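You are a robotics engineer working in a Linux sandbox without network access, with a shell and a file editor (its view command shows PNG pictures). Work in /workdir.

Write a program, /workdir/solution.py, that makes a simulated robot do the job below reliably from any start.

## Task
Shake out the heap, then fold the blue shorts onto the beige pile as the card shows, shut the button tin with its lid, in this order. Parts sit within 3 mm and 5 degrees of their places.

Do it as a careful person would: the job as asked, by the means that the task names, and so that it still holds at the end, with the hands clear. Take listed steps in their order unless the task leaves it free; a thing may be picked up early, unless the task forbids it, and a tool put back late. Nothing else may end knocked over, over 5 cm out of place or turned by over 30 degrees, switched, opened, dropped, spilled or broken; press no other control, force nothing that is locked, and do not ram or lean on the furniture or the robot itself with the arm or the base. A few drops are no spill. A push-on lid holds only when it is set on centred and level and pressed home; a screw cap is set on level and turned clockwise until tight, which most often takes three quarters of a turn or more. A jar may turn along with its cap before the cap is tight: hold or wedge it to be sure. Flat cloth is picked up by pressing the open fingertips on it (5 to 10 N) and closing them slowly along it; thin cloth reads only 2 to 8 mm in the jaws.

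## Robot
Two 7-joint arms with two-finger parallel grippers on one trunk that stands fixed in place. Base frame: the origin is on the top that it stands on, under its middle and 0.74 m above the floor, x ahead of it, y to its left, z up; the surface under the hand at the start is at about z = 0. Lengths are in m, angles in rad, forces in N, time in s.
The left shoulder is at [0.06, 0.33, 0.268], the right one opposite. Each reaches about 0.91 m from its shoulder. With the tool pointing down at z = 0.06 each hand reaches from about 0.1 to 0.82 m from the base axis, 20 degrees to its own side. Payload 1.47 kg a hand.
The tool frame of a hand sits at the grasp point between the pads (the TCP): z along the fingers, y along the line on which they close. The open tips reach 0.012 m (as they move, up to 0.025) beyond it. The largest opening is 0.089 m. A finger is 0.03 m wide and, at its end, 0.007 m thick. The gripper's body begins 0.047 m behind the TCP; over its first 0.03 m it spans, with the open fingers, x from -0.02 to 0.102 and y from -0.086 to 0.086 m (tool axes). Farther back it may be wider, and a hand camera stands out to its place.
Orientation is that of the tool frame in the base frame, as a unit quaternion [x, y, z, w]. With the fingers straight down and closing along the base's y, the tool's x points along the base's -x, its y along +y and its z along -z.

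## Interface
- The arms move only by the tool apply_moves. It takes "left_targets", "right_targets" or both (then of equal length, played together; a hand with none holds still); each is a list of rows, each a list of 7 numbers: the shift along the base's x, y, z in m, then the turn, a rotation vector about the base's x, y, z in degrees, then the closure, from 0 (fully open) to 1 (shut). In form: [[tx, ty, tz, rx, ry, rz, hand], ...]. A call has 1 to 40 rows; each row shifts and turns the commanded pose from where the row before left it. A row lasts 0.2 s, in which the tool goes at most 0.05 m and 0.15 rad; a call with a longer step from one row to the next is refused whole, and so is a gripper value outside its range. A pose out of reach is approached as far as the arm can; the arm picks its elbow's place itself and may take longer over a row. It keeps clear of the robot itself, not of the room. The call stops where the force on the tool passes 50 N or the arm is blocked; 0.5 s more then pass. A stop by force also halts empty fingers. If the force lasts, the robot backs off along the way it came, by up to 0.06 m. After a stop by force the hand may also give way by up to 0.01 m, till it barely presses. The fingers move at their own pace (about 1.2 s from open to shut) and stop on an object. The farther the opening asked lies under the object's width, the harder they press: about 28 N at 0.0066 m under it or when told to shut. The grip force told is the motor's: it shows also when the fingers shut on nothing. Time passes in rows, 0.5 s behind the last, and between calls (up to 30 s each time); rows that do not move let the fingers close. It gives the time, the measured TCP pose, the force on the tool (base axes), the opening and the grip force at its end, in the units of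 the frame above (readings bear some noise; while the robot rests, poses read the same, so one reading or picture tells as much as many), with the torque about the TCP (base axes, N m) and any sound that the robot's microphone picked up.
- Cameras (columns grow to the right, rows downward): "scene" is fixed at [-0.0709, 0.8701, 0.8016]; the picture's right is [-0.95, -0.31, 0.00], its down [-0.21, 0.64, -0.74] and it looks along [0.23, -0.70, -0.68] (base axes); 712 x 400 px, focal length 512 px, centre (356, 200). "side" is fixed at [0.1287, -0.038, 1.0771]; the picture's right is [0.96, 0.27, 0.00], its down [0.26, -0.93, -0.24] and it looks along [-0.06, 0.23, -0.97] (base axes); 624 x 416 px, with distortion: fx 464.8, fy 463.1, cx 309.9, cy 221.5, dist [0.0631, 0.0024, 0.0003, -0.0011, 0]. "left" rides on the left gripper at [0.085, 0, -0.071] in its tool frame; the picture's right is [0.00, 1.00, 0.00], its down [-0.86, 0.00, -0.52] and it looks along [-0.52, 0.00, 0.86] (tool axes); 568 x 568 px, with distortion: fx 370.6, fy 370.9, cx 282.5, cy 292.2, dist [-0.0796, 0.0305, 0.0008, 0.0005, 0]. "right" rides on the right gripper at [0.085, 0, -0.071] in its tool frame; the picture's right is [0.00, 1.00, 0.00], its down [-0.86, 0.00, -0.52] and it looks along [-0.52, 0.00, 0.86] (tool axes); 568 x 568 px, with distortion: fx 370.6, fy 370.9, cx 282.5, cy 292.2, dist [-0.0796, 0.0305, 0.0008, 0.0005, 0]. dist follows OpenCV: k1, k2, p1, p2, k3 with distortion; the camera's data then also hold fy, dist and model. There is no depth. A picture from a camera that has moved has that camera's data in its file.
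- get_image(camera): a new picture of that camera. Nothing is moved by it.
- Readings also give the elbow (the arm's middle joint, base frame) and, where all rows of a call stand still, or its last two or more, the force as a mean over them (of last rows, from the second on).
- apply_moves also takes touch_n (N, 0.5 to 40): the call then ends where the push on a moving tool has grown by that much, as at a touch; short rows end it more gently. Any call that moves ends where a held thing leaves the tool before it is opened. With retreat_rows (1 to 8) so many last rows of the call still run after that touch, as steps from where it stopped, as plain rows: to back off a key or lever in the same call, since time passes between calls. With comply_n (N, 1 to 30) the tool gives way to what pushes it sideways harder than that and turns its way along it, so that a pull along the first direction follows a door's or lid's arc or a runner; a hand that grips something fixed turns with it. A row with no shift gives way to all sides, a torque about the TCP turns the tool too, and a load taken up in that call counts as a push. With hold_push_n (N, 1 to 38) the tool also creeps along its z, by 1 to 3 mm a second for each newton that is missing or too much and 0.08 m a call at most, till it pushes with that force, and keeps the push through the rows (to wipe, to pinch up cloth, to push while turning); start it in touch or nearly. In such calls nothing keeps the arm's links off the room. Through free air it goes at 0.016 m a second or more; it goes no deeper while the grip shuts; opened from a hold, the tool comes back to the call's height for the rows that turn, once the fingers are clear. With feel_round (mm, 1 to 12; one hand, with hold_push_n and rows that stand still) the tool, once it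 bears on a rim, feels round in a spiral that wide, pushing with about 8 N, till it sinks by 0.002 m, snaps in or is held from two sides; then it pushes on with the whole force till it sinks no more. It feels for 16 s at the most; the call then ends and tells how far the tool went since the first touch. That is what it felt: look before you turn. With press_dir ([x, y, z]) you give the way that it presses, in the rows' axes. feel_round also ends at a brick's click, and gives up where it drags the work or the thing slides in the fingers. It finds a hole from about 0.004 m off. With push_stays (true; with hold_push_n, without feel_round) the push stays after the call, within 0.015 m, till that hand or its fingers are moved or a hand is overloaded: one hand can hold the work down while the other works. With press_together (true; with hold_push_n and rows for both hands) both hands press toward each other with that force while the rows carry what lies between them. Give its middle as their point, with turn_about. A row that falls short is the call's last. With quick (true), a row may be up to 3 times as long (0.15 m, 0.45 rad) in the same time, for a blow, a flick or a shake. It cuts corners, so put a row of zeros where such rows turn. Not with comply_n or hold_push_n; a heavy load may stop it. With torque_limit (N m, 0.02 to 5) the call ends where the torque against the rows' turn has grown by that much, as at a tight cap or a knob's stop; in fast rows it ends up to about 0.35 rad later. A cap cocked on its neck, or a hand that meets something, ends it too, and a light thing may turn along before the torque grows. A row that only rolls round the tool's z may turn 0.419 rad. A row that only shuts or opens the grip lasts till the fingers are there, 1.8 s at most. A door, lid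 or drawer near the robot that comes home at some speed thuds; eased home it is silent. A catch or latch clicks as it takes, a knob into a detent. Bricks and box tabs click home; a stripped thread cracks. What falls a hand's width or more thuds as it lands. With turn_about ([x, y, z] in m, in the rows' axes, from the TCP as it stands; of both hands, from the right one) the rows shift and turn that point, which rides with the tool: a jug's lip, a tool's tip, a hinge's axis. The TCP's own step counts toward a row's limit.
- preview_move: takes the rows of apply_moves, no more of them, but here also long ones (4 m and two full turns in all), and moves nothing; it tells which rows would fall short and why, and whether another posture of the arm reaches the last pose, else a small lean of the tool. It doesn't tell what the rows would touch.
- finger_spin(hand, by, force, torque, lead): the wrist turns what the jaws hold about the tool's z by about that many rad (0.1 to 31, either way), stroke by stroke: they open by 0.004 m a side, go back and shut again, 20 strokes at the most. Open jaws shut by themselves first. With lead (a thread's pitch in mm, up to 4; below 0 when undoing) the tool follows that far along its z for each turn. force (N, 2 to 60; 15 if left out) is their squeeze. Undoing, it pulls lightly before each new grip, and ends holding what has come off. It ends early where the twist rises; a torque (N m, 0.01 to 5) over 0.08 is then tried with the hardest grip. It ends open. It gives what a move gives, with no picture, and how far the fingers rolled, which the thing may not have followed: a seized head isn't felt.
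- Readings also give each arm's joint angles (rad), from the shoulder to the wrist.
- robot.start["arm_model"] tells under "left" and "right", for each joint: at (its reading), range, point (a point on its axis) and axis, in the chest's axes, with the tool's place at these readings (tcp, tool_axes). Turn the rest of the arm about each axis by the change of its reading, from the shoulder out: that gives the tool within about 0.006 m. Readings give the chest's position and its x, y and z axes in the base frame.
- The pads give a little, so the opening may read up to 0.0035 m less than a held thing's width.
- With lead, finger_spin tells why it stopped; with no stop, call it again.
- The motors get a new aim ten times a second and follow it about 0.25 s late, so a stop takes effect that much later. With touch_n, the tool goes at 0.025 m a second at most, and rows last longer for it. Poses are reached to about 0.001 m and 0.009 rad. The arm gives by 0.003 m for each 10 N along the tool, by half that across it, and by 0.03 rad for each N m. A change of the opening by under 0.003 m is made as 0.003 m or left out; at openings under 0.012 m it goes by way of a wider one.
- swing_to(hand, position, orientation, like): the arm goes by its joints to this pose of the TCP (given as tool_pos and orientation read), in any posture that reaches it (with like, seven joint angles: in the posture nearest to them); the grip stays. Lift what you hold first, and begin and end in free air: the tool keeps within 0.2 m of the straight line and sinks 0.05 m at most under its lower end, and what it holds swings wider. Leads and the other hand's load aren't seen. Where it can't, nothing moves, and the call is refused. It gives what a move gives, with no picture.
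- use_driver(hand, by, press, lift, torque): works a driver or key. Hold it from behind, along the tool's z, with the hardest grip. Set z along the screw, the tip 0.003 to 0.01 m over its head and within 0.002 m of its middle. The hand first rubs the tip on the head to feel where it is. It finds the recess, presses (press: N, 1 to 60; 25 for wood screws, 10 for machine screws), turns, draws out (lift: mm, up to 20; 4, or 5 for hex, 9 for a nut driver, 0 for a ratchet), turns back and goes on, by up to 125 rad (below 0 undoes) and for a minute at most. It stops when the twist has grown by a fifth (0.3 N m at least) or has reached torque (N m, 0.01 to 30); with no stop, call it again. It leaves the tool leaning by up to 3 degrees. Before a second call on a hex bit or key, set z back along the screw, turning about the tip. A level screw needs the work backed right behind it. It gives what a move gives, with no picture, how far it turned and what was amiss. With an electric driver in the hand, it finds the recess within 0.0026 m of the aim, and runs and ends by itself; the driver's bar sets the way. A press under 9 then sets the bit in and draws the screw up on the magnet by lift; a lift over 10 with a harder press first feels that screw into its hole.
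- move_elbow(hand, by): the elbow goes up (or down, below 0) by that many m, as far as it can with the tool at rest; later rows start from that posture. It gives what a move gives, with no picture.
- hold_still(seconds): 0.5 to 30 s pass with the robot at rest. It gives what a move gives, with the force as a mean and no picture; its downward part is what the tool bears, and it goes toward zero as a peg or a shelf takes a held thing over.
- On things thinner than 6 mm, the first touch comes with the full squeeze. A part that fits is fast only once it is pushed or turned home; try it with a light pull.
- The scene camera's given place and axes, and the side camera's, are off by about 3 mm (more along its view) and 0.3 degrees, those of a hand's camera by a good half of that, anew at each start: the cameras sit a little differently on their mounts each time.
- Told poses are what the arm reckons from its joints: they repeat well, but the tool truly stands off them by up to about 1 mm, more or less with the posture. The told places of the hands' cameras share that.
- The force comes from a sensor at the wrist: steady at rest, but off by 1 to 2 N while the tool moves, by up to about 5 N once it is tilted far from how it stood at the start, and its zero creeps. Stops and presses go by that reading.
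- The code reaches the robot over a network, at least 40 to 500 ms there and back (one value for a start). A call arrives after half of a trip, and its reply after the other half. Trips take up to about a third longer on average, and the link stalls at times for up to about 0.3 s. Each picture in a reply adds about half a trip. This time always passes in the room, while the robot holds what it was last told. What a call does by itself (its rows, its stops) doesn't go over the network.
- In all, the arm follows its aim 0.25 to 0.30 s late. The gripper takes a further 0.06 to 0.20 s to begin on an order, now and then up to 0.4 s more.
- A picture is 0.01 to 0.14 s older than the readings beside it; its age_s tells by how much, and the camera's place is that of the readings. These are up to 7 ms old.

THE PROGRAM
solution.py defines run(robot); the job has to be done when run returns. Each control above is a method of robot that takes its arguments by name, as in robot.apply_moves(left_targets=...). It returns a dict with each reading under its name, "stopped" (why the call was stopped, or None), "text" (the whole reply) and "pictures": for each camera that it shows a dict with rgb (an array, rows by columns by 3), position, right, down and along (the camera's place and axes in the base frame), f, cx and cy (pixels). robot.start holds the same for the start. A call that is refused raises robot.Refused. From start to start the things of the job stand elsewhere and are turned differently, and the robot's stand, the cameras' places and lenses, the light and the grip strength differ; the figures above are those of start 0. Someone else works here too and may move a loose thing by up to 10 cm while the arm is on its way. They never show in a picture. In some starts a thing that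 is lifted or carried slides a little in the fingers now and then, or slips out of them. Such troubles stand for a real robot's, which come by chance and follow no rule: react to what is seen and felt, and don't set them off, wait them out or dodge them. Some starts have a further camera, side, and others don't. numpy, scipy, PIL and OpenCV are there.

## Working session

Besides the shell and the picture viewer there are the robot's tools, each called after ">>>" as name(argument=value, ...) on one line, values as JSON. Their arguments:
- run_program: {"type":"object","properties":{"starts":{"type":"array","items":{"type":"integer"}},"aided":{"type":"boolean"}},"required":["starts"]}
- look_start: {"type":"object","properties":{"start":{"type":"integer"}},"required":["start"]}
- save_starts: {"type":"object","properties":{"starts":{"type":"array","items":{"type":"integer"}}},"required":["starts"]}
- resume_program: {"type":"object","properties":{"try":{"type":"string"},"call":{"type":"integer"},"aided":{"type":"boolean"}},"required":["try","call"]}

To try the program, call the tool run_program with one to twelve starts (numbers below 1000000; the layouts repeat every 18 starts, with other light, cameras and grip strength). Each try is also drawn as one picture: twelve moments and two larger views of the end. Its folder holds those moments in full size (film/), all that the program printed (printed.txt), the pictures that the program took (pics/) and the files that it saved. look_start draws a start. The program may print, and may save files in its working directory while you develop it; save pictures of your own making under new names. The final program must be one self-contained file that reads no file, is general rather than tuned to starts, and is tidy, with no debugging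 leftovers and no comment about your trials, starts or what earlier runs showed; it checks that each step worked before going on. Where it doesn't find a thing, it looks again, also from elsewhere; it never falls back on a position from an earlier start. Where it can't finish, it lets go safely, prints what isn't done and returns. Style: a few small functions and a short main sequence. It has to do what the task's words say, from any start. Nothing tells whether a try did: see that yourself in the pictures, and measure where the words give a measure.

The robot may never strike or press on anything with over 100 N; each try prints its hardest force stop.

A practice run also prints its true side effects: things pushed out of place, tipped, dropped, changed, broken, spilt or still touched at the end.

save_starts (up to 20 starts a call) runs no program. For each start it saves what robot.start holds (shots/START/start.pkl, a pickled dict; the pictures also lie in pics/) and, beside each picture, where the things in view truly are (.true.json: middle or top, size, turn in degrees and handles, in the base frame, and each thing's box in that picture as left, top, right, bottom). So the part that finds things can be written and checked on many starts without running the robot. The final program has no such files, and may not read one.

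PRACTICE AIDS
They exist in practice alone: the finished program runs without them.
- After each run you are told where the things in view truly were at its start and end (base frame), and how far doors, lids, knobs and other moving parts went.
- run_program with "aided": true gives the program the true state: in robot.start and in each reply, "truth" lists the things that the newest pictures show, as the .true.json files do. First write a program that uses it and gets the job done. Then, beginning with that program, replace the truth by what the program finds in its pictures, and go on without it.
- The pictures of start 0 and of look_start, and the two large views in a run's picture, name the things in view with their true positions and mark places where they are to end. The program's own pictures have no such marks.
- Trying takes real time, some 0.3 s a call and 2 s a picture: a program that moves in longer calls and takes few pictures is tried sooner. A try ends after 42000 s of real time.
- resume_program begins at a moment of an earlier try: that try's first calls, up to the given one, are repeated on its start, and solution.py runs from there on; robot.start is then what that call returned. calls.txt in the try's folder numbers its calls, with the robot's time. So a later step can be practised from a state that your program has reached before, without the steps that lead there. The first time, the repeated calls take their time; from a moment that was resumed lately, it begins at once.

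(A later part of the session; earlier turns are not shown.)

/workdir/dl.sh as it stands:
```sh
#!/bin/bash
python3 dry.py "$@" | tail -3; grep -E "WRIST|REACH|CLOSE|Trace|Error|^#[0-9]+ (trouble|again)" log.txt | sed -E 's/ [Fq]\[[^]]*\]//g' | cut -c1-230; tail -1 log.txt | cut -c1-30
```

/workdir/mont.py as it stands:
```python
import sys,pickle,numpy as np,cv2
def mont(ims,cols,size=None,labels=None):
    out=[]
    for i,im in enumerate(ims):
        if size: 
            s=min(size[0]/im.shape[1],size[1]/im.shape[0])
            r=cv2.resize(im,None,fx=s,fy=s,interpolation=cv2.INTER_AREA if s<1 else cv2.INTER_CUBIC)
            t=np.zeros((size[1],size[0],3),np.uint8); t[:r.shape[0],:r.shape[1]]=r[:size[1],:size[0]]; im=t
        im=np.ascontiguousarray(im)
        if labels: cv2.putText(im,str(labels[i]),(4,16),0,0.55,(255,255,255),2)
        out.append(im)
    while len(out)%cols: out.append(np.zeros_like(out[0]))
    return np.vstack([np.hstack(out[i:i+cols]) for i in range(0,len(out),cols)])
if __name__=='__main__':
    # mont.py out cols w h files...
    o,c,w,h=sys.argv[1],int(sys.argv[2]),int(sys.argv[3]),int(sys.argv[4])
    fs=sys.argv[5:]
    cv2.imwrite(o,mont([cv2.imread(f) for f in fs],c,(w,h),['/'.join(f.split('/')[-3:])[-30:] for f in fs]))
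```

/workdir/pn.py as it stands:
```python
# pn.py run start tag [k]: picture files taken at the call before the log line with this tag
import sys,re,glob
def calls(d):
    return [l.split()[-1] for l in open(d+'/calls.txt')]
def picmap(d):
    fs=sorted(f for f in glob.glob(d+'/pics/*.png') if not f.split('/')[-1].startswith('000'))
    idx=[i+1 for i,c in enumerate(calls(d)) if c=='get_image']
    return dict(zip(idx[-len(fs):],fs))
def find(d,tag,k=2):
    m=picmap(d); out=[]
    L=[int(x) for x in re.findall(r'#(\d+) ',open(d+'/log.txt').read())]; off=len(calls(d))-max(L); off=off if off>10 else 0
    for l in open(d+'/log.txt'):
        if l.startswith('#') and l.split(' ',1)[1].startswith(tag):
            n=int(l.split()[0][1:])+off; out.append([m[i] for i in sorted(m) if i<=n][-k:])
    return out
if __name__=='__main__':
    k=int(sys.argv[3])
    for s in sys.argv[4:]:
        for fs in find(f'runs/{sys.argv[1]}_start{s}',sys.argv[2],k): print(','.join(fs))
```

View /workdir/v/a.png

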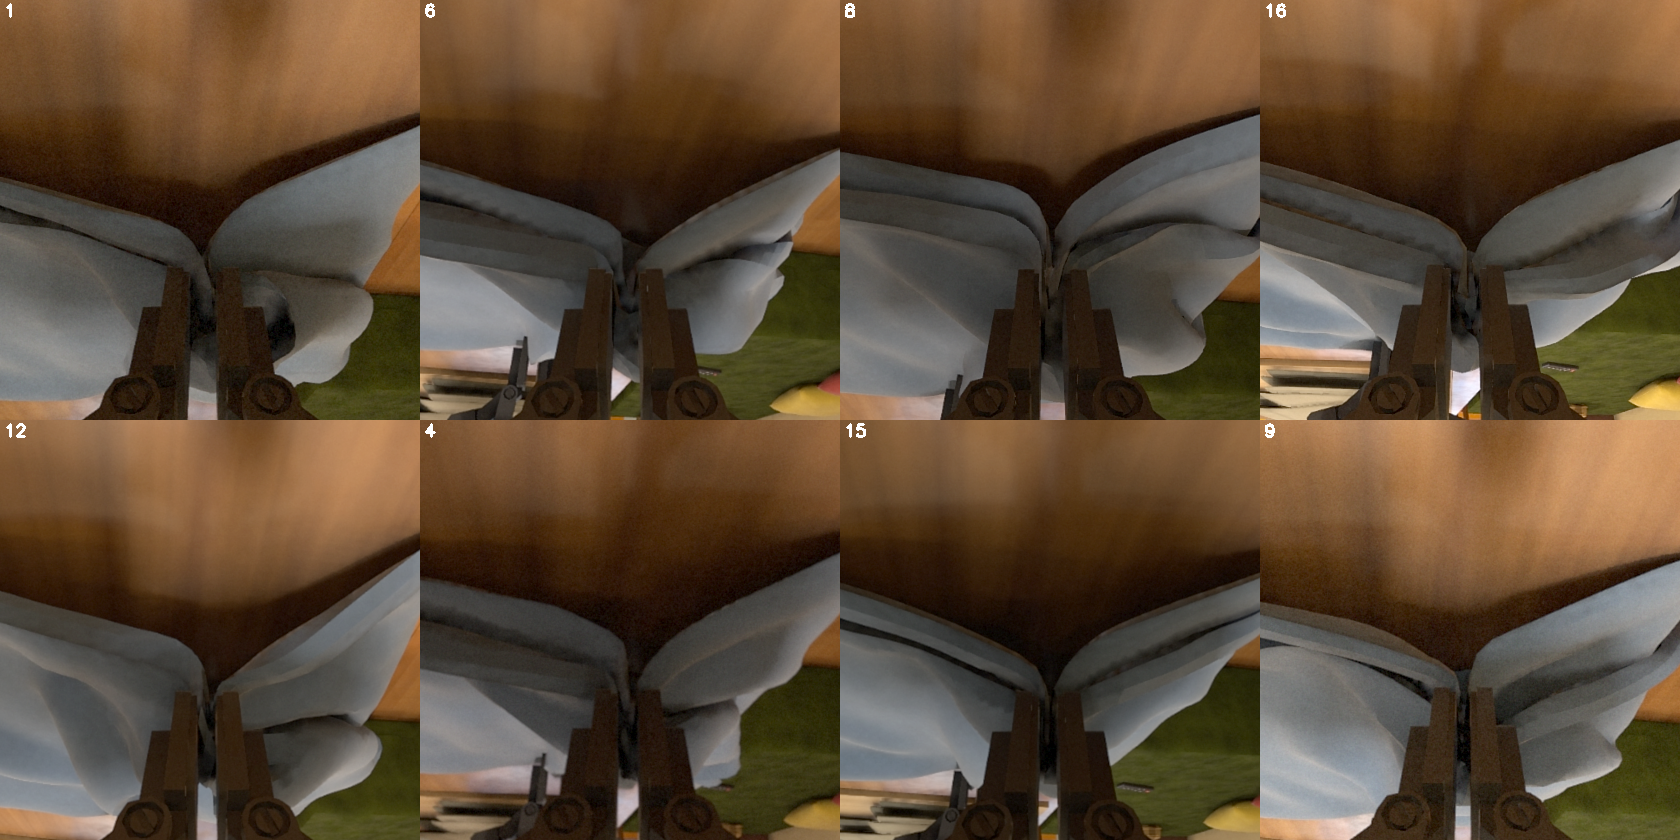

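```bash
cd /workdir; python3 - <<'E'
import cv2,numpy as np
from pn import find
from mont import mont
ims=[];lab=[]
for s in (1,6,8,16,12,4,15,9):
    f=find(f'runs/028_start{s}','hip lifted',1)[0][0]
    im=cv2.imread(f)[60:480,74:494].astype(np.float32); ims.append((255*(im/255)**0.7).astype(np.uint8)); lab.append(s)
cv2.imwrite('v/a.png',mont(ims,4,None,lab))
E
for s in 1 6 8 16 12 4 15 9 10 7 2 0; do echo -n "$s "; grep -E "^#[0-9]+ (hip taken|hip lifted|stretched)" runs/028_start$s/log.txt | sed -E 's/ TRUE.*//; s/at=.*//; s/^#[0-9]+ //; s/array//g; s/([0-9]\.[0-9]{3})[0-9]+/\1/g' | tr '\n' '|' | cut -c1-150 | tr '\n' ' '; grep "^#corners over" runs/028_start$s/log.txt | cut -c19-; done
grep -E "^  #(21[5-9]|22[0-9]) " runs/028_start0/log.txt | sed -E 's/ F\[[^]]*\]//g' | cut -c1-330 | tail -6; for s in 1 6; do grep -E -B5 -m1 "trouble the shorts are not seen" runs/028_start$s/log.txt | sed -E 's/ [qF]\[[^]]*\]//g' | cut -c1-210; done
```

```text
1 hip taken w10.0 10.4 |hip lifted w8.3 behind=0.00|stretched w4.1 9.5 {'spots': {'left': ([0.247    ,0.250]),'right': ([0.231    ,0.016])}}|  [[135,273,182],[182,109,49],[87,-8,40],[45,167,124]]
6 hip taken w9.7 8.0 |hip lifted w8.5 behind=0.00|stretched w3.9 7.1 {'spots': {'left': ([0.247    ,0.252]),'right': ([0.231    ,0.016])}}|  [[132,264,180],[74,81,49],[65,20,66],[63,156,125]]
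8 hip taken w8.4 7.2 |hip lifted w7.2 behind=0.00|stretched w6.8 7.2 {'spots': {'left': ([0.247    ,0.232]),'right': ([0.231    ,0.014])}}|  [[151,242,178],[126,294,177],[89,151,96],[65,159,127]]
16 hip taken w9.9 8.8 |hip lifted w8.8 behind=0.00|stretched w8.8 7.1 {'spots': {'left': ([0.247    ,0.235]),'right': ([0.231    ,0.018])}}|  [[135,240,166],[106,283,167],[90,166,107],[72,184,128]]
12 hip taken w6.5 4.4 |hip lifted w5.6 behind=0.00|stretched w5.6 4.4 {'spots': {'left': ([0.247    ,0.231]),'right': ([0.231    ,0.018])}}|  [[184,237,206],[122,277,160],[101,161,101],[71,175,127]]
4 hip taken w7.2 10.8 |hip lifted w6.5 behind=0.00|stretched w5.9 9.5 {'spots': {'left': ([0.247    ,0.250]),'right': ([0.231    ,0.015])}}|  [[117,299,164],[204,149,240],[38,174,129],[117,171,90]]
15 hip taken w6.0 6.9 |hip lifted w5.5 behind=0.00|stretched w5.5 6.0 {'spots': {'left': ([0.247    ,0.244]),'right': ([0.231    ,0.014])}}|  [[128,258,167],[121,278,172],[107,169,107],[71,153,129]]
9 hip taken w6.1 7.0 |hip lifted w4.5 behind=0.00|stretched w4.5 6.7 {'spots': {'left': ([0.247    ,0.258]),'right': ([0.231    ,0.018])}}|  [[143,259,177],[113,303,178],[81,181,102],[65,161,124]]
10 hip taken w9.5 10.9 |hip lifted w9.5 behind=0.00|stretched w9.5 8.4 {'spots': {'left': ([0.247    ,0.246]),'right': ([0.231    ,0.011])}}|  [[151,245,173],[120,298,169],[101,184,95],[59,166,123]]
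7 hip taken w7.2 8.7 |hip lifted w4.6 behind=0.00|stretched w4.2 8.0 {'spots': {'left': ([0.247    ,0.256]),'right': ([0.231   ,0.019])}}|  [[151,251,157],[100,310,180],[106,197,101],[73,176,126]]
2 hip taken w6.1 11.5 |hip lifted w4.5 behind=0.00|stretched w4.5 9.9 {'spots': {'left': ([0.247    ,0.248]),'right': ([0.231    ,0.017])}}|  [[162,229,173],[122,303,193],[98,191,103],[66,165,126]]
0 hip taken w7.9 7.3 |hip lifted w6.9 behind=0.00|stretched w6.9 5.0 {'spots': {'left': ([0.247    ,0.238]),'right': ([0.231    ,0.018])}}|  [[175,225,179],[127,283,168],[88,199,101],[58,170,130]]
  #219 t435.2 r12426 | r [0.194,-0.378,0.079] w39.9 q[-0.61,-0.95,0.4,3.15,0.34,1.13,-0.24]
  #220 t436.5 r12465 | r [0.192,-0.378,0.073] w39.9 OFF [-0.003,-0.001,-0.008] 0.01 q[-0.62,-0.94,0.43,3.16,0.37,1.12,-0.26] right hand out of reach,approached as far as the arm can: row 2 (row 2: the arm would meet the robot's body; short by 0.0 m and 0.0 rad)
  #221 t437.7 r12502 | r [0.192,-0.378,0.08] w39.9 OFF [-0.0,0.0,-0.093] 0.18 q[-0.64,-1.0,0.44,3.16,0.38,1.17,-0.27] right hand out of reach,approached as far as the arm can: row 1 (row 1: the arm would meet the robot's body; short by 0.026 m and 0.07 rad)
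  #222 t439.4 r12548 | l [0.326,0.16,0.394] w88.8 q[0.88,-0.96,-0.09,2.48,-0.37,1.16,0.6] | r [0.192,-0.378,0.08] w47.9 OFF [-0.095,-0.104,-0.365] 0.85 q[-0.64,-1.0,0.44,3.16,0.38,1.17,-0.27] right hand out of reach,approached as far as the arm can: row 1 (row 1: the arm would meet the robot's body; short by 0.065 m and 0.244 ra
  #227 t443.5 r12658 | l [0.331,0.136,0.366] w88.8 OFF [-0.028,0.144,0.166] 1.75 q[0.85,-0.91,-0.11,2.53,-0.25,1.04,0.8] | r [0.192,-0.378,0.08] w88.8 OFF [-0.133,0.113,-0.365] 0.73 q[-0.64,-1.0,0.44,3.16,0.38,1.16,-0.27] right hand out of reach,approached as far as the arm can: row 1 (row 1: the arm would meet the robot's body;
  #228 t447.2 r12673 | l [0.331,0.136,0.11] w88.8 q[1.1,-0.32,-0.89,2.78,0.88,0.73,0.91]
#50 spread w2.7 3.2 
  #51 t84.8 r3348 | l [0.595,0.215,0.07] w2.7 | r [0.593,-0.336,0.066] w3.2
#53 laid held w2.7 3.2  TRUE [[0.598,-0.361,0.063],[0.596,0.231,0.066],[0.237,0.133,0.01],[0.238,-0.209,0.058]] neck [0.236,-0.052,0.002] open 0.63 top 0.098 
  #54 t88.2 r3461 | l [0.595,0.214,0.27] w88.7
  #55 t90.8 r3526 | l [0.219,-0.041,0.455] w88.7
#57 trouble the shorts are not seen TRUE [[0.594,-0.361,0.063],[0.616,-0.226,-0.594],[0.646,-0.137,-0.544],[0.551,-0.412,-0.339]] neck [0.634,-0.284,-0.438] open 0.14 top 0.088 
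#50 spread w3.2 3.2 
  #51 t98.3 r3473 | l [0.595,0.204,0.072] w3.2 | r [0.595,-0.314,0.067] w3.2
#53 laid held w3.2 3.2  TRUE [[0.594,-0.316,0.034],[0.597,0.221,0.063],[0.541,-0.12,-0.195],[0.585,-0.279,0.08]] neck [0.574,-0.252,-0.061] open 0.28 top 0.097 
  #54 t102.1 r3573 | l [0.595,0.205,0.27] w88.8
  #55 t104.8 r3631 | l [0.219,-0.035,0.456] w88.8
#57 trouble the shorts are not seen TRUE [[0.595,-0.317,0.037],[0.517,-0.194,-0.618],[0.648,-0.224,-0.591],[0.649,-0.201,-0.388]] neck [0.642,-0.331,-0.476] open 0.12 top 0.066 
```

View /workdir/v/a.png

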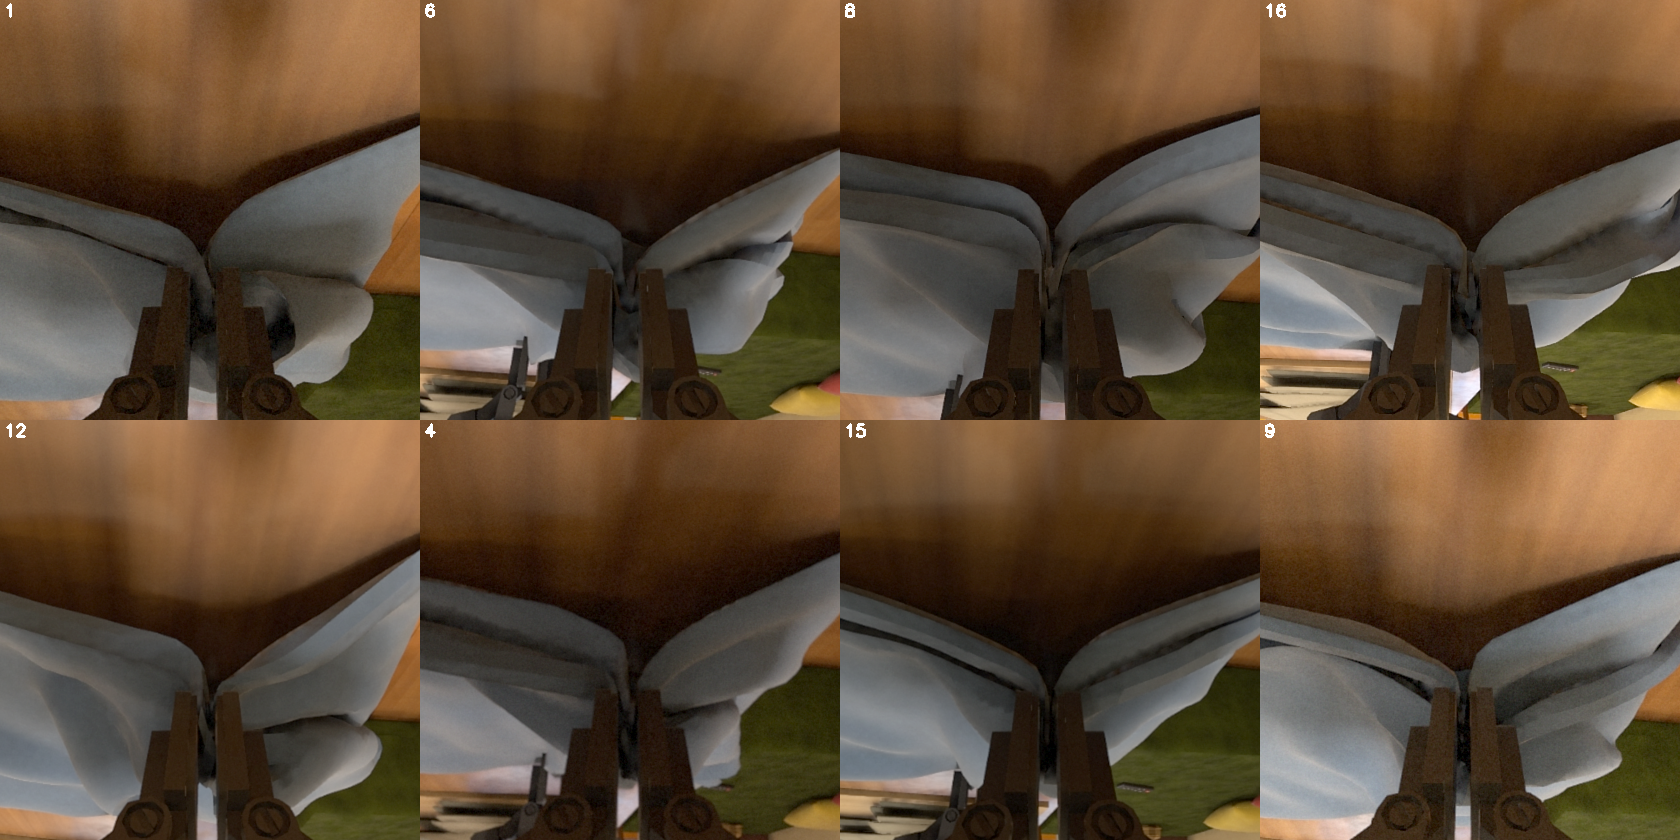

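```bash
cd /workdir; ls; wc -l main.py dev.py mk.py; cat mk.py; cat dev.py
```

```text
band.py
base.py
core.py
crop.py
crop2.py
dbg.py
dd.py
dev.py
dl.sh
dry.py
dry2.py
dual.py
e.py
e_kin.py
e_lid.py
fake.py
fake1.py
fin.py
gp.py
hangs.py
hp.py
kin.py
lg.py
lg2.py
lib.py
log.txt
main.py
mk.py
mock.py
mont.py
old
ov.py
pics
pile.py
pn.py
qs.py
res10.py
runs
seg.py
shots
solution.py
start0
sur
sv.py
sv2.py
t.py
t2.py
tips.py
tr.py
v
  848 main.py
  157 dev.py
    6 mk.py
 1011 total
import sys,pickle
"""mk.py '{start: {...}}' : builds solution.py = main + dev + variants"""
V=eval(sys.argv[1]) if len(sys.argv)>1 else {}
keys={round(pickle.load(open(f'shots/{n}/start.pkl','rb'))['right_tool_pos'][2],4):v for n,v in V.items()}
assert len(keys)==len(V)
open('solution.py','w').write(open('main.py').read()+open('dev.py').read()+f'VARIANTS = {keys!r}\n'+(sys.argv[2] if len(sys.argv)>2 else ''))


# ================= development hooks
import time, traceback
T0 = time.time()
LOG = open("log.txt", "w", buffering=1)
SEEN = {}


def log(*a):
    LOG.write(" ".join(str(x) for x in a).replace(", ", ",") + "\n")


def r3(v):
    return np.round(np.asarray(v, float), 3).tolist()


def _picture(self, camera):
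    g = self.robot.get_image(camera=camera)
    SEEN.update({t["name"]: t for t in g.get("truth", [])})
    return g["pictures"][camera]


Arms.picture = _picture
_am = Arms.__init__


class Counted:
    def __init__(self, robot):
        self.r, self.n = robot, 0
        self.start, self.Refused = robot.start, robot.Refused

    def __getattr__(self, name):
        def call(**kw):
            self.n += 1
            return getattr(self.r, name)(**kw)
        return call


def true(arms, tag, cams=("scene",)):
    for c in cams:
        if c != "side" or P.get("has_side", c in arms.robot.start["pictures"]):
            arms.picture(c)
    t = SEEN.get("blue shorts")
    if t:
        log(f"#{arms.robot.n}", tag, "TRUE", t["own_corners"], "neck", t["neck"], "open", t["lies_open"], "top", t["top_z"],
            {k: v for k, v in t.items() if k not in ("own_corners", "neck", "lies_open", "top_z", "name", "centre", "box", "corners")} or "")
        return np.array(t["own_corners"])
    log(f"#{arms.robot.n}", tag)


def note(tag, arms=None, **k):
    if tag == "move":
        L = arms.now
        out = f"  #{arms.robot.n} t{L['time']:.1f} r{time.time()-T0:.0f}"
        for h in k["hands"]:
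            e = arms.tcp(h) - arms.sent[h][0]
            a = (Rot.from_quat(L[h + "_orientation"]) * arms.sent[h][1].inv()).magnitude()
            out += f" | {h[0]} {r3(arms.tcp(h))} w{1000*arms.width(h):.1f} F{L[h+'_ft_force']}"
            if np.linalg.norm(e) > 0.008 or a > 0.06:
                out += f" OFF {r3(e)} {a:.2f}"
            out += f" q{np.round(L[h+'_joint angles'],2).tolist()}"
        log(out, *[l[:260] for l in L["text"].split("\n") if not l.startswith(("left_", "right_", "chest", "time", "left joints", "right joints"))])
    elif tag == "disc":
        t = SEEN.get("red button tin" if k["disc"].name == "tin" else "button tin lid")
        log("#disc", k["disc"].name, f"{k['score']:.2f}", t and np.round(1000 * (np.array(k["at"]) - t["centre"][:2]), 1))
    elif tag in ("lid hover", "lid taken"):
        log("#" + tag, np.round(1000 * (arms.tcp("left")[:2] - k["at"]), 1), "cmd", np.round(1000 * (arms.state["left"][:2] - k["at"]), 1))
    elif tag.startswith("lid"):
        arms.picture("left")
        a, b = SEEN.get("red button tin"), SEEN.get("button tin lid")
        log("#" + tag, f"z {arms.tcp('left')[2]:.4f} off", np.round(1000 * (arms.tcp("left")[:2] - k["at"]), 1), "at", np.round(k["at"], 4), "tin", a and a["centre"], "lid", b and b["centre"], b and b.get("tilt"))
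    elif tag == "pat":
        if k["spot"] == PATS[0]:
            arms.picture("scene")
        log("#pat", k["spot"], f"{arms.tcp('right')[2] - TIPS:.3f}", arms.now["right_ft_force"], SEEN.get("blue shorts", {}).get("top_z"))
    elif tag == "hip lifted":
        true(arms, f"hip lifted w{1000*arms.width('left'):.1f} behind={k['behind']:.2f}", ())
    elif tag == "hang":
        true(arms, f"hang {k['holder']} {r3(arms.tcp(k['holder']))} bottom {k['bottom']:.3f}", ())
    elif tag == "tip":
        tip = k["tip"]
        T = true(arms, f"tip {r3(tip)}", ())
        if T is not None and AID:
            d = np.linalg.norm(T - arms.tcp(k["holder"]), axis=1)
            want = T[1 - d[:2].argmin()] if d[:2].min() < 0.07 else T[T[:, 2].argmin()]
            if np.linalg.norm(want - tip) > 0.045 and want[2] < 0.14:
                log("AID tip", r3(want))
                return tuple(want - [0, 0, 0.012])
    elif tag == "gripped":
        true(arms, tag + f" {r3(arms.tcp(k['free']))} w{1000*arms.width(k['free']):.1f}", (k["free"],))
    elif tag in ("nipped", "opened", "before grip", "spread", "pressed", "seam taken", "stretched"):
        log(f"#{arms.robot.n}", tag, f"w{1000*arms.width('left'):.1f} {1000*arms.width('right'):.1f} {k or ''}")
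    elif tag in ("seam lifted", "leg held", "brushed"):
        true(arms, tag + f" w{1000*arms.width('left'):.1f} {1000*arms.width('right'):.1f} {k or ''}", ("left", "right"))
    elif tag in ("open", "doubled"):
        T = true(ARMS[0], f"{tag} origin {r3(k['frame'].origin)} angle {k['frame'].angle:.1f} " + " ".join(f"{n}={v}" for n, v in k.items() if n not in ("cloth", "frame")), ())
        if tag == "open" and T is not None:
            SEEN["bottom"] = 0 if T[3, 1] > T[2, 1] else 1
            SEEN["before"] = None
            return AID and T[:2, 0].min() > 0.45 and T[2:, 0].max() < 0.3
        SEEN["before"] = T
    elif tag == "scooped":
        T = true(arms, f"scooped at {r3(k['at'])} w{1000*arms.width('left'):.1f} {1000*arms.width('right'):.1f} behind {k['left_behind']:.2f}")
        if T is not None and SEEN.get("before") is not None:
            i, moved = SEEN["bottom"], np.linalg.norm(T - SEEN["before"], axis=1)
            log("HELD" if moved[i] > 0.03 else "MISSED", "bottom H", r3(moved[i]), "top H", r3(moved[1 - i]))
    elif tag in ("trouble", "again"):
        true(arms, f"{tag} {k.get('what')}")
        if arms.now["time"] > CAP and "lid" not in str(k.get("what")) and "tin" not in str(k.get("what")):
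            raise SystemError("out of practice time")
    elif tag == "done":
        pile = k["pile"]
        T = true(arms, f"done pile {r3(pile.origin)} {pile.angle} off {np.round(1000*k['off']).astype(int).tolist()} fit {k['fit']:.3f}", ("right", "left", "scene"))
        if T is not None:
            log("#corners", np.round(1000 * np.c_[pile.local(T[:, :2]), T[:, 2]]).astype(int).tolist(), "top", SEEN["blue shorts"]["top_z"])
        SEEN["dones"] = SEEN.get("dones", 0) + 1
        if P.get("side", True) and SEEN["dones"] % 2 == 0:
            c = pile.at(0.14, 0.155)
            arms.move({"left": sideways("left", c, 0.26, 0.2, 80, 45), "right": overhead("right", 0.36, -0.5, 0.55)}, speed=0.07)
            arms.move({"left": dict(z=0.11)})
            true(arms, "side", ("left",))
            arms.move({"left": dict(z=0.25)}, {"left": overhead("left", 0.36, 0.15)}, speed=0.07)
    else:
        T = true(arms, tag + f" w{1000*arms.width('left'):.1f} {1000*arms.width('right'):.1f} " + " ".join(f"{n}={v}" for n, v in k.items()), ("scene", "side"))
        if T is not None and tag in ("over pile", "legs laid", "on pile"):
            log("#corners", tag, np.round(1000 * np.c_[arms.pile.local(T[:, :2]), T[:, 2]]).astype(int).tolist())


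ARMS, CAP = [], 170


def _init(self, robot):
    _am(self, robot)
    ARMS.append(self)


Arms.__init__ = _init
_run = run


def run(robot):
    key = round(robot.start["right_tool_pos"][2], 4)
    P.update(VARIANTS.get(key, {}))
    log(key, P)
    robot = Counted(robot)
    try:
        _run(robot)
        print("finished")
    except Exception as e:
        log(traceback.format_exc()[-600:])
        print("ended:", repr(e)[:200])
        for c in ("scene", "left", "right"):
            robot.get_image(camera=c)


AID = False
```

```bash
cd /workdir; sed -n 1,420p main.py
```

```text
"""Shakes out the blue shorts, folds them onto the pile and shuts the button tin."""
from collections import namedtuple

import cv2
import numpy as np
from scipy import ndimage
from scipy.spatial.transform import Rotation as Rot

HANDS = ("left", "right")
SIDE = {"left": 1, "right": -1}
OTHER = {"left": "right", "right": "left"}
SHOULDER = {h: np.array([0.06, 0.33 * s, 0.268]) for h, s in SIDE.items()}
FULL = 0.089
TIPS = 0.024
TABLE_EDGE, WAIST_X = 0.485, 0.118
PILE_TOP, BOARD_TOP = 0.04, 0.01
HANG_AT, HANG_TOP = np.array([0.35, 0.05]), 0.84
VIEW_TURNS = (100, 75, 50)
# The way of one leg over the other, as shares of its width and of each hand's rise.
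SWEEP, SWEEP_RISE = ((0.06, 0.45), (0.25, 0.85), (0.5, 1), (0.85, 0.25), (1, 0)), {"left": 0.11, "right": 0.17}

# Outlines as (down from the waist, out from the centre line).
HALF = np.array([[0, 0], [0, 0.185], [0.04, 0.185], [0.15, 0.228], [0.28, 0.258], [0.465, 0.29], [0.465, 0.07], [0.28, 0]])
FOLDED = np.array([[0, 0], [0, 0.19], [0.04, 0.19], [0.075, 0.205], [0.075, 0.30], [0.24, 0.29], [0.27, 0.278], [0.27, 0]])
PILE_BOX = np.array([[-0.003, -0.002], [0.274, 0.308]])
BOARD = np.array([[-0.02, -0.01], [-0.02, 0.335], [0.285, 0.335], [0.285, -0.01]])
PATS = ((0.25, 0.04), (0.25, 0.13), (0.25, 0.225), (0.195, 0.245), (0.195, 0.15), (0.195, 0.04), (0.14, 0.04), (0.14, 0.12),
        (0.165, 0.2), (0.145, 0.25), (0.1, 0.25), (0.1, 0.185), (0.03, 0.16), (0.085, 0.04), (0.025, 0.035))

CELL = 0.002
GX, GY = np.meshgrid(np.arange(0.0, 0.62, CELL), np.arange(-0.66, 0.66, CELL), indexing="ij")
GRID = np.stack([GX, GY], -1)

P = dict(angle=-3, nip=dict(left=0.006, right=0.006), short=0.016, high=0.035, low=0.018, brush=0.055, fold=0.254, skew=0.016, bite=0.016, gap=0.055, lean=15, force=8, redo=True)

# Where and how the fingertips close on lying cloth.
Grip = namedtuple("Grip", "at yaw gap lean", defaults=(np.zeros(2),))
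# Round things, with the mix of red, green and blue in which they stand out from what lies round them.
Disc = namedtuple("Disc", "name radius top mix least")
LID, TIN = Disc("lid", 0.0275, 0.025, (-1, 2, 0), 0.75), Disc("tin", 0.024, 0.036, (1, -2, 1), 0.38)
SHUT = LID._replace(top=0.04)
LID_YAW = 30


class Trouble(Exception):
    """A step did not work."""


def note(*args, **more):
    pass


# ---------------------------------------------------------------- geometry

def unit(v):
    return np.asarray(v, float) / (np.linalg.norm(v) + 1e-12)


def heading(deg):
    return np.array([np.cos(np.radians(deg)), np.sin(np.radians(deg))])


def bearing(v):
    return np.degrees(np.arctan2(v[1], v[0]))


class Frame:
    """Axes on the table: the first points down the garment from its waist, the second to the left."""

    def __init__(self, origin, angle):
        self.origin, self.angle = np.asarray(origin, float), angle
        self.axes = np.array([heading(angle), heading(angle + 90)])

    def at(self, down, out):
        return self.origin + np.array([down, out]) @ self.axes

    def local(self, points):
        return (points - self.origin) @ self.axes.T

    def mask(self, outline):
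        cells = (self.origin + outline @ self.axes - GRID[0, 0]) / CELL
        return cv2.fillPoly(np.zeros(GX.shape, np.uint8), [np.round(cells[:, ::-1]).astype(np.int32)], 1) > 0


# ---------------------------------------------------------------- arms

def attitude(hand, state):
    """Tool orientation for a state (x, y, z, yaw, lean x, lean y, opening), leaned further if out of reach."""
    upright = Rot.from_euler("z", state[3], degrees=True) * Rot.from_quat([1, 0, 0, 0])
    arm = state[:3] - SHOULDER[hand]

    def leaned(extra):
        lean = np.radians(state[4:6] + extra * unit(arm[:2]))
        return Rot.from_rotvec([lean[1], -lean[0], 0]) * upright

    def span(extra):
        along = leaned(extra).apply([0, 0, 1])
        back = arm - 0.247 * along
        axial = back @ along
        return np.hypot(axial, np.sqrt(max(back @ back - axial ** 2, 0)) - 0.076)

    extra = 0.0
    while span(extra) > 0.625 and extra < 110:
        extra += 1.0
    while extra <= 0 and span(extra) < 0.135 and extra > -45:
        extra -= 1.0
    return leaned(extra)


class Arms:
    """Both hands, moved along straight lines between states."""

    def __init__(self, robot):
        self.robot, self.now = robot, robot.start
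        self.state, self.sent, self.pile = {}, {}, None

    def tcp(self, hand):
        return np.array(self.now[hand + "_tool_pos"], float)

    def width(self, hand):
        return self.now[hand + "_gripper_width"]

    def holds(self, hand):
        return self.state[hand][6] == 0 and self.width(hand) > 0.0005

    def picture(self, camera):
        return self.robot.get_image(camera=camera)["pictures"][camera]

    def sync(self, hand):
        self.state[hand][:3] = self.tcp(hand)
        self.sent[hand] = (self.tcp(hand), Rot.from_quat(self.now[hand + "_orientation"]))

    def swing(self, hand, at, yaw, lean, gap):
        """Go to a state by the joints, into a posture with the elbow over the arm."""
        if self.tcp(hand)[2] < 0.18:
            self.move({hand: dict(z=0.2)})
        state = np.array([*at, yaw, *lean, gap], float)
        azimuth = bearing(state[:2] - SHOULDER[hand][:2])
        first, last = (np.radians([-azimuth, yaw - azimuth]) * SIDE[hand]).tolist()
        try:
            self.now = self.robot.swing_to(hand=hand, position=state[:3].tolist(), like=[first, -0.6, 0, 2.5, 0, 1.0, last],
                                           orientation=attitude(hand, state).as_quat().tolist())
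        except self.robot.Refused:
            return self.move({hand: dict(at=state)}, speed=0.08)
        self.state[hand] = state
        self.sync(hand)

    def goal(self, hand, at=(), z=None, up=0.0, yaw=None, lean=None, gap=None):
        s = self.state[hand].copy()
        s[:len(at)] = at
        for part, value in ((2, z), (3, yaw), (slice(4, 6), lean), (6, gap)):
            if value is not None:
                s[part] = value
        s[2] += up
        return s

    def rows(self, goals, speed, count):
        """Rows that take the hands from their states to these goals together."""
        turn = 0.14 if speed <= 0.05 else 0.3
        while True:
            rows, ends = {h: [] for h in goals}, {}
            for h, goal in goals.items():
                pos, rot = self.sent[h]
                off = (attitude(h, self.state[h]).inv() * rot).as_rotvec()
                for share in np.arange(1, count + 1) / count:
                    s = self.state[h] + (goal - self.state[h]) * share
                    r = attitude(h, s) * Rot.from_rotvec(off * (1 - share))
                    rows[h].append([*(s[:3] - pos), *(r * rot.inv()).as_rotvec(degrees=True), np.clip(1 - s[6] / FULL, 0, 1)])
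                    pos, rot = s[:3], r
                ends[h] = (pos, rot)
            steps = np.concatenate(list(rows.values()))
            over = max(np.linalg.norm(steps[:, :3], axis=1).max() / speed,
                       np.radians(np.linalg.norm(steps[:, 3:6], axis=1).max()) / turn)
            if over <= 1 or count > 200:
                self.state.update(goals)
                self.sent.update(ends)
                return rows
            count = max(count + 1, int(count * min(over, 2)))

    def move(self, *legs, speed=0.045, **options):
        """Each leg maps hands to changes (at, z, up, yaw, lean, gap) and may set speed or rows. True if all was done."""
        hands = [h for h in HANDS if any(h in leg for leg in legs)]
        rows = {h: [] for h in hands}
        for leg in legs:
            goals = {h: self.goal(h, **leg.get(h, {})) for h in hands}
            if leg.get("speed", speed) > 0.05:
                options["quick"] = True
            for h, more in self.rows(goals, leg.get("speed", speed), leg.get("rows", 1)).items():
                rows[h] += more
        for first in range(0, len(rows[hands[0]]), 40):
            targets = {h + "_targets": np.array(rows[h][first:first + 40]).tolist() for h in hands}
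            self.now = self.robot.apply_moves(**targets, **options)
            if self.now["stopped"]:
                break
        short = max(np.linalg.norm(self.tcp(h) - self.sent[h][0]) for h in hands) > 0.008
        note("move", arms=self, hands=hands)
        if short or self.now["stopped"] or "hold_push_n" in options:
            for h in hands:
                self.sync(h)
        return not (short or self.now["stopped"])

    def carry(self, holders, *legs, **options):
        """A move after which these hands must still hold cloth."""
        done = self.move(*legs, **options)
        if not all(self.holds(h) for h in holders):
            raise Trouble("the cloth is not in the fingers")
        return done


def overhead(hand, x, y, height=0.5):
    """Goal at which the hand's camera looks straight down on (x, y)."""
    yaw = bearing(np.array([x, y]) - SHOULDER[hand][:2]) * 0.5
    return dict(at=[*(np.array([x, y]) - 0.036 * heading(yaw)), height - 0.105], yaw=yaw, lean=31 * heading(yaw), gap=FULL)


def sideways(hand, target, back, z, turn=90, lean=40):
    """Goal at which the open hand points in at target from its own side, with its camera underneath."""
    yaw = turn * SIDE[hand]
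    return dict(at=[*(target[:2] + back * heading(yaw)), z], yaw=yaw, lean=-lean * heading(yaw), gap=FULL)


def viewpoint(hand, turn=VIEW_TURNS[0]):
    return sideways(hand, HANG_AT, 0.22, 0.14, turn, 50)


def tips_at(hand, place, z, yaw, lean=(0, 0), **more):
    """Goal that has the ends of the fingers at this place and height."""
    along = attitude(hand, np.array([*place, z + TIPS, yaw, *lean])).apply([0, 0, 1])
    return dict(at=np.array([*place, z]) - TIPS * along, yaw=yaw, lean=lean, **more)


def shake(hands, times, depth=0.09):
    return [{**{h: dict(up=s * depth) for h in hands}, "speed": 0.14} for _ in range(times) for s in (-1, 0, 1, 0)]


# ---------------------------------------------------------------- pictures

def project(pic, points):
    d = np.asarray(points, float) - pic["position"]
    depth = np.maximum(d @ pic["along"], 1e-3)
    x, y = d @ pic["right"] / depth, d @ pic["down"] / depth
    k1, k2, p1, p2, k3 = pic.get("dist", np.zeros(5))
    r = np.minimum(x * x + y * y, 2.0)
    s = 1 + k1 * r + k2 * r * r + k3 * r ** 3
    x, y = x * s + 2 * p1 * x * y + p2 * (r + 2 * x * x), y * s + p1 * (r + 2 * y * y) + 2 * p2 * x * y
    return np.stack([pic["cx"] + pic["f"] * x, pic["cy"] + pic.get("fy", pic["f"]) * y], -1)


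def sample(pic, image, points):
    uv = project(pic, points).astype(np.float32)
    return cv2.remap(image, uv[..., 0], uv[..., 1], cv2.INTER_LINEAR)


def unhidden(pic):
    """Pixels of a hand's picture that its open fingers leave free."""
    rows, cols = np.indices(pic["rgb"].shape[:2])
    x, y = (cols - pic["cx"]) / pic["f"], (rows - pic["cy"]) / pic["f"]
    return (((abs(x) < 0.34) | (y < 0.12)) & (y < 0.68)).astype(np.float32)


def blue(pic, least):
    rgb = cv2.GaussianBlur(pic["rgb"].astype(np.float32), (0, 0), 0.8)
    tint = (rgb[..., 2] - rgb[..., 0]) / (rgb[..., 2] + rgb[..., 0] + 10)
    return ((tint > least) & (rgb.min(2) < 215) & ((tint > 0) | (rgb.max(2) < 150))).astype(np.float32)


def largest(mask):
    labels, count = ndimage.label(mask)
    return labels == 1 + np.argmax(np.bincount(labels.ravel())[1:]) if count else mask


def plane(z):
    return np.dstack([GX, GY, np.broadcast_to(z, GX.shape)])


def find_pile(pic):
    """The pile's frame, with the origin at the right end of its waistband."""
    rgb = cv2.GaussianBlur(sample(pic, pic["rgb"], plane(PILE_TOP)).astype(np.float32), (0, 0), 0.8) + 5
    r, g, b = np.log(rgb).transpose(2, 0, 1)
    olive = (g - r > -0.29) & (g - r < -0.06) & (b - g < -0.27) & (r > 4) & (r < 5.5)
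    core = largest(ndimage.binary_erosion(olive, iterations=15))
    if not core.any():
        return None
    alike = (abs(g - r - np.median((g - r)[core])) < 0.055) & (abs(r - np.median(r[core]) + 0.1) < 0.28)
    mask = ndimage.binary_fill_holes(largest(ndimage.binary_opening(alike, iterations=3)))
    rim = GRID[mask & ~ndimage.binary_erosion(mask)]

    def on_edges(angle):
        reach = Frame([0, 0], angle).local(rim) * [1, -1]
        return np.exp(-((reach - np.percentile(reach, 94, axis=0)) / 0.002) ** 2).sum()

    turned = Frame([0, 0], max(np.arange(-30, 30, 0.25), key=on_edges))
    down, out = turned.local(rim).T
    far, right = np.percentile(down, 94) + CELL / 2, np.percentile(out, 6) - CELL / 2
    if not (0.24 < far - np.percentile(down, 5) < 0.31 and 0.24 < np.percentile(out, 99) - right < 0.36):
        return None
    return Frame(turned.at(far - FOLDED[:, 0].max(), right), turned.angle)


def ground(pile):
    """Height of what cloth would lie on, over the grid."""
    return np.maximum(BOARD_TOP * pile.mask(BOARD), PILE_TOP * pile.mask(FOLDED))


def cloth_map(pics, pile, thickness=0.005):
    """Where the shorts lie; each cell is taken from the nearest camera that sees it."""
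    points = plane(ndimage.gaussian_filter(ground(pile), 5) + thickness)
    cloth, nearest = np.zeros(GX.shape, bool), np.full(GX.shape, np.inf)
    for pic in pics:
        far = np.linalg.norm(GRID - pic["position"][:2], axis=2)
        better = (sample(pic, unhidden(pic), points) > 0.5) & (far < nearest)
        cloth[better], nearest[better] = sample(pic, blue(pic, -0.05), points)[better] > 0.5, far[better]
    cloth &= np.hypot(GX, GY) > 0.09
    return ndimage.binary_fill_holes(largest(ndimage.binary_opening(cloth, iterations=2)))


def lower_edge(pic, empty):
    """Height below which the camera sees no hanging cloth, over the grid; empty is the same view without it."""
    eye = np.asarray(pic["position"])
    bearings = bearing(HANG_AT - eye[:2]) + np.arange(-28, 28, 0.25)
    slopes = np.arange(0.03, -0.5, -0.004)
    rays = np.stack(np.broadcast_arrays(*heading(bearings), slopes[:, None]), -1)
    now, before = (np.log(sample(pic, cv2.GaussianBlur(p["rgb"].astype(np.float32), (0, 0), 1.2), eye + rays) + 8) for p in (pic, empty))
    change = now - before
    change -= np.median(change[-30:], axis=(0, 1))
    cloth = (change[..., 2] - change[..., 0] > 0.3) | (change[..., 0] < -0.65)
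    labels = ndimage.label(ndimage.binary_opening(cloth, iterations=2))[0]
    hanging = (labels > 0) & np.isin(labels, labels[slopes > -0.12]) & (np.bincount(labels.ravel())[labels] > 100)
    edge = np.where(hanging, slopes[:, None], 0.5).min(0)
    towards = (np.degrees(np.arctan2(GY - eye[1], GX - eye[0])) - bearings[0] + 90) % 360 - 90 + bearings[0]
    return eye[2] + np.linalg.norm(GRID - eye[:2], axis=2) * np.interp(towards, bearings, edge, 0.5, 0.5)


def lowest_tip(pics, empties):
    """The lowest end of the hanging cloth, from views round it."""
    bottom = ndimage.gaussian_filter(np.max([lower_edge(*pair) for pair in zip(pics, empties)], axis=0), 1.5)
    bottom[np.linalg.norm(GRID - HANG_AT, axis=2) > 0.15] = 1
    low = np.unravel_index(bottom.argmin(), bottom.shape)
    eye = np.asarray(pics[1]["position"])
    slope = (bottom - eye[2]) / (np.linalg.norm(GRID - eye[:2], axis=2) + 1e-3)
    labels = ndimage.label((slope < slope[low] + 0.025) & (np.linalg.norm(GRID - GRID[low], axis=2) < 0.05))[0]
    lobe = labels == labels[low]
    return np.array([*GRID[lobe].mean(0), np.percentile(bottom[lobe], 25)])


def find_disc(pic, disc, near, reach):
    """Middle of a round thing within reach of a place, by the contrast along its rim."""
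    shade = np.log(cv2.GaussianBlur(pic["rgb"].astype(np.float32), (0, 0), 0.7) + 10) @ np.float32(disc.mix)
    circle = heading(np.arange(0, 360, 5)).T

    def around(place, reach, step):
        steps = np.arange(-reach, reach, step)
        return place + np.stack(np.meshgrid(steps, steps), -1).reshape(-1, 2)

    def contrast(middles, radius, other, enough):
        rim, beside = (sample(pic, shade, np.insert(middles[:, None] + r * circle, 2, disc.top, 2)) for r in (radius, other))
        return np.tanh((rim - beside) / enough).mean(1)

    middles = around(near, reach, 0.0025)
    scores = contrast(middles, disc.radius - 0.0022, disc.radius + 0.0022, 0.15)
    if disc is TIN:
        scores = np.minimum(scores, 2 * contrast(middles, disc.radius - 0.0022, disc.radius / 2, 0.15))
    middles = around(middles[scores.argmax()], 0.004, 0.0002)
    fits = np.max([contrast(middles, r - 0.0008, r + 0.0008, 0.4) for r in disc.radius * np.arange(0.94, 1.09, 0.02)], axis=0)
    note("disc", disc=disc, score=scores.max(), at=middles[fits.argmax()])
    return middles[fits.argmax()] if scores.max() > disc.least else None


def overlap(cloth, frame, outline, upto):
    """Share that the cloth has in common with an outline, on the table and down to upto."""
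    zone = (frame.local(GRID)[..., 0] < upto) & (GX < TABLE_EDGE)
    shape = frame.mask(outline)
    return (cloth & shape & zone).sum() / max(((cloth | shape) & zone).sum(), 1)


def edge_at(points, down, side):
    """How far the cloth reaches to one side at some distance from the waist."""
    row = points[abs(points[:, 0] - down) < 0.015, 1]
    if not len(row):
        raise Trouble("the shorts do not lie as they should")
    return side * np.percentile(side * row, 99)


# ---------------------------------------------------------------- cloth

def locate_pile(arms):
    for x, y, height in ((0.36, -0.36, 0.465), (0.34, -0.28, 0.55), (0.30, -0.40, 0.55)):
        arms.move({"right": overhead("right", x, y, height)}, speed=0.08)
        pile = find_pile(arms.picture("right"))
        if pile:
            return pile
    raise Trouble("the pile is not seen")


def survey(arms, pile, y, thickness=0.005, hands=HANDS):
    """Map of the shorts from the hands, held over the table beside y, or from one hand over it."""
    arms.move({h: overhead(h, 0.32, y + 0.17 * SIDE[h]) if len(hands) > 1 else overhead(h, 0.25, y, 0.56) for h in hands}, speed=0.08)
    cloth = cloth_map([arms.picture(h) for h in hands], pile, thickness)
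    if cloth.sum() * CELL ** 2 < 0.01:
        raise Trouble("the shorts are not seen")
    return cloth


def pinch(arms, pile, grips, thickness=0.006, force=6):
    """Press the open fingertips on the cloth and close them along it."""
    floor = ground(pile)
    away = {h: np.linalg.norm(GRID - g.at, axis=2) for h, g in grips.items()}
    z = {h: floor[away[h] < 0.025 + g.gap / 2].max() + thickness + 0.004 for h, g in grips.items()}
    sink = max(z[h] - floor[away[h] < 0.008].min() for h in grips)
    over = {h: tips_at(h, g.at, z[h] + 0.07, g.yaw, (g.lean[0], -20 * SIDE[h]), gap=g.gap) for h, g in grips.items()}
    arms.move({**over, "speed": 0.08}, {h: tips_at(h, g.at, z[h], g.yaw, g.lean) for h, g in grips.items()})
    if any(arms.tcp(h)[2] > z[h] + TIPS + 0.015 for h in grips):
        raise Trouble("the hand does not get to the cloth")
    still = {h: {} for h in grips}
    arms.move({**still, "rows": int(sink / 0.0032) + 1}, {**{h: dict(gap=0.0) for h in grips}, "rows": 6}, still, hold_push_n=force)


def take_heap(arms, pile):
    """Pinch the shorts at a tip of their outline; tells which hand has them."""
    for h in HANDS:
```

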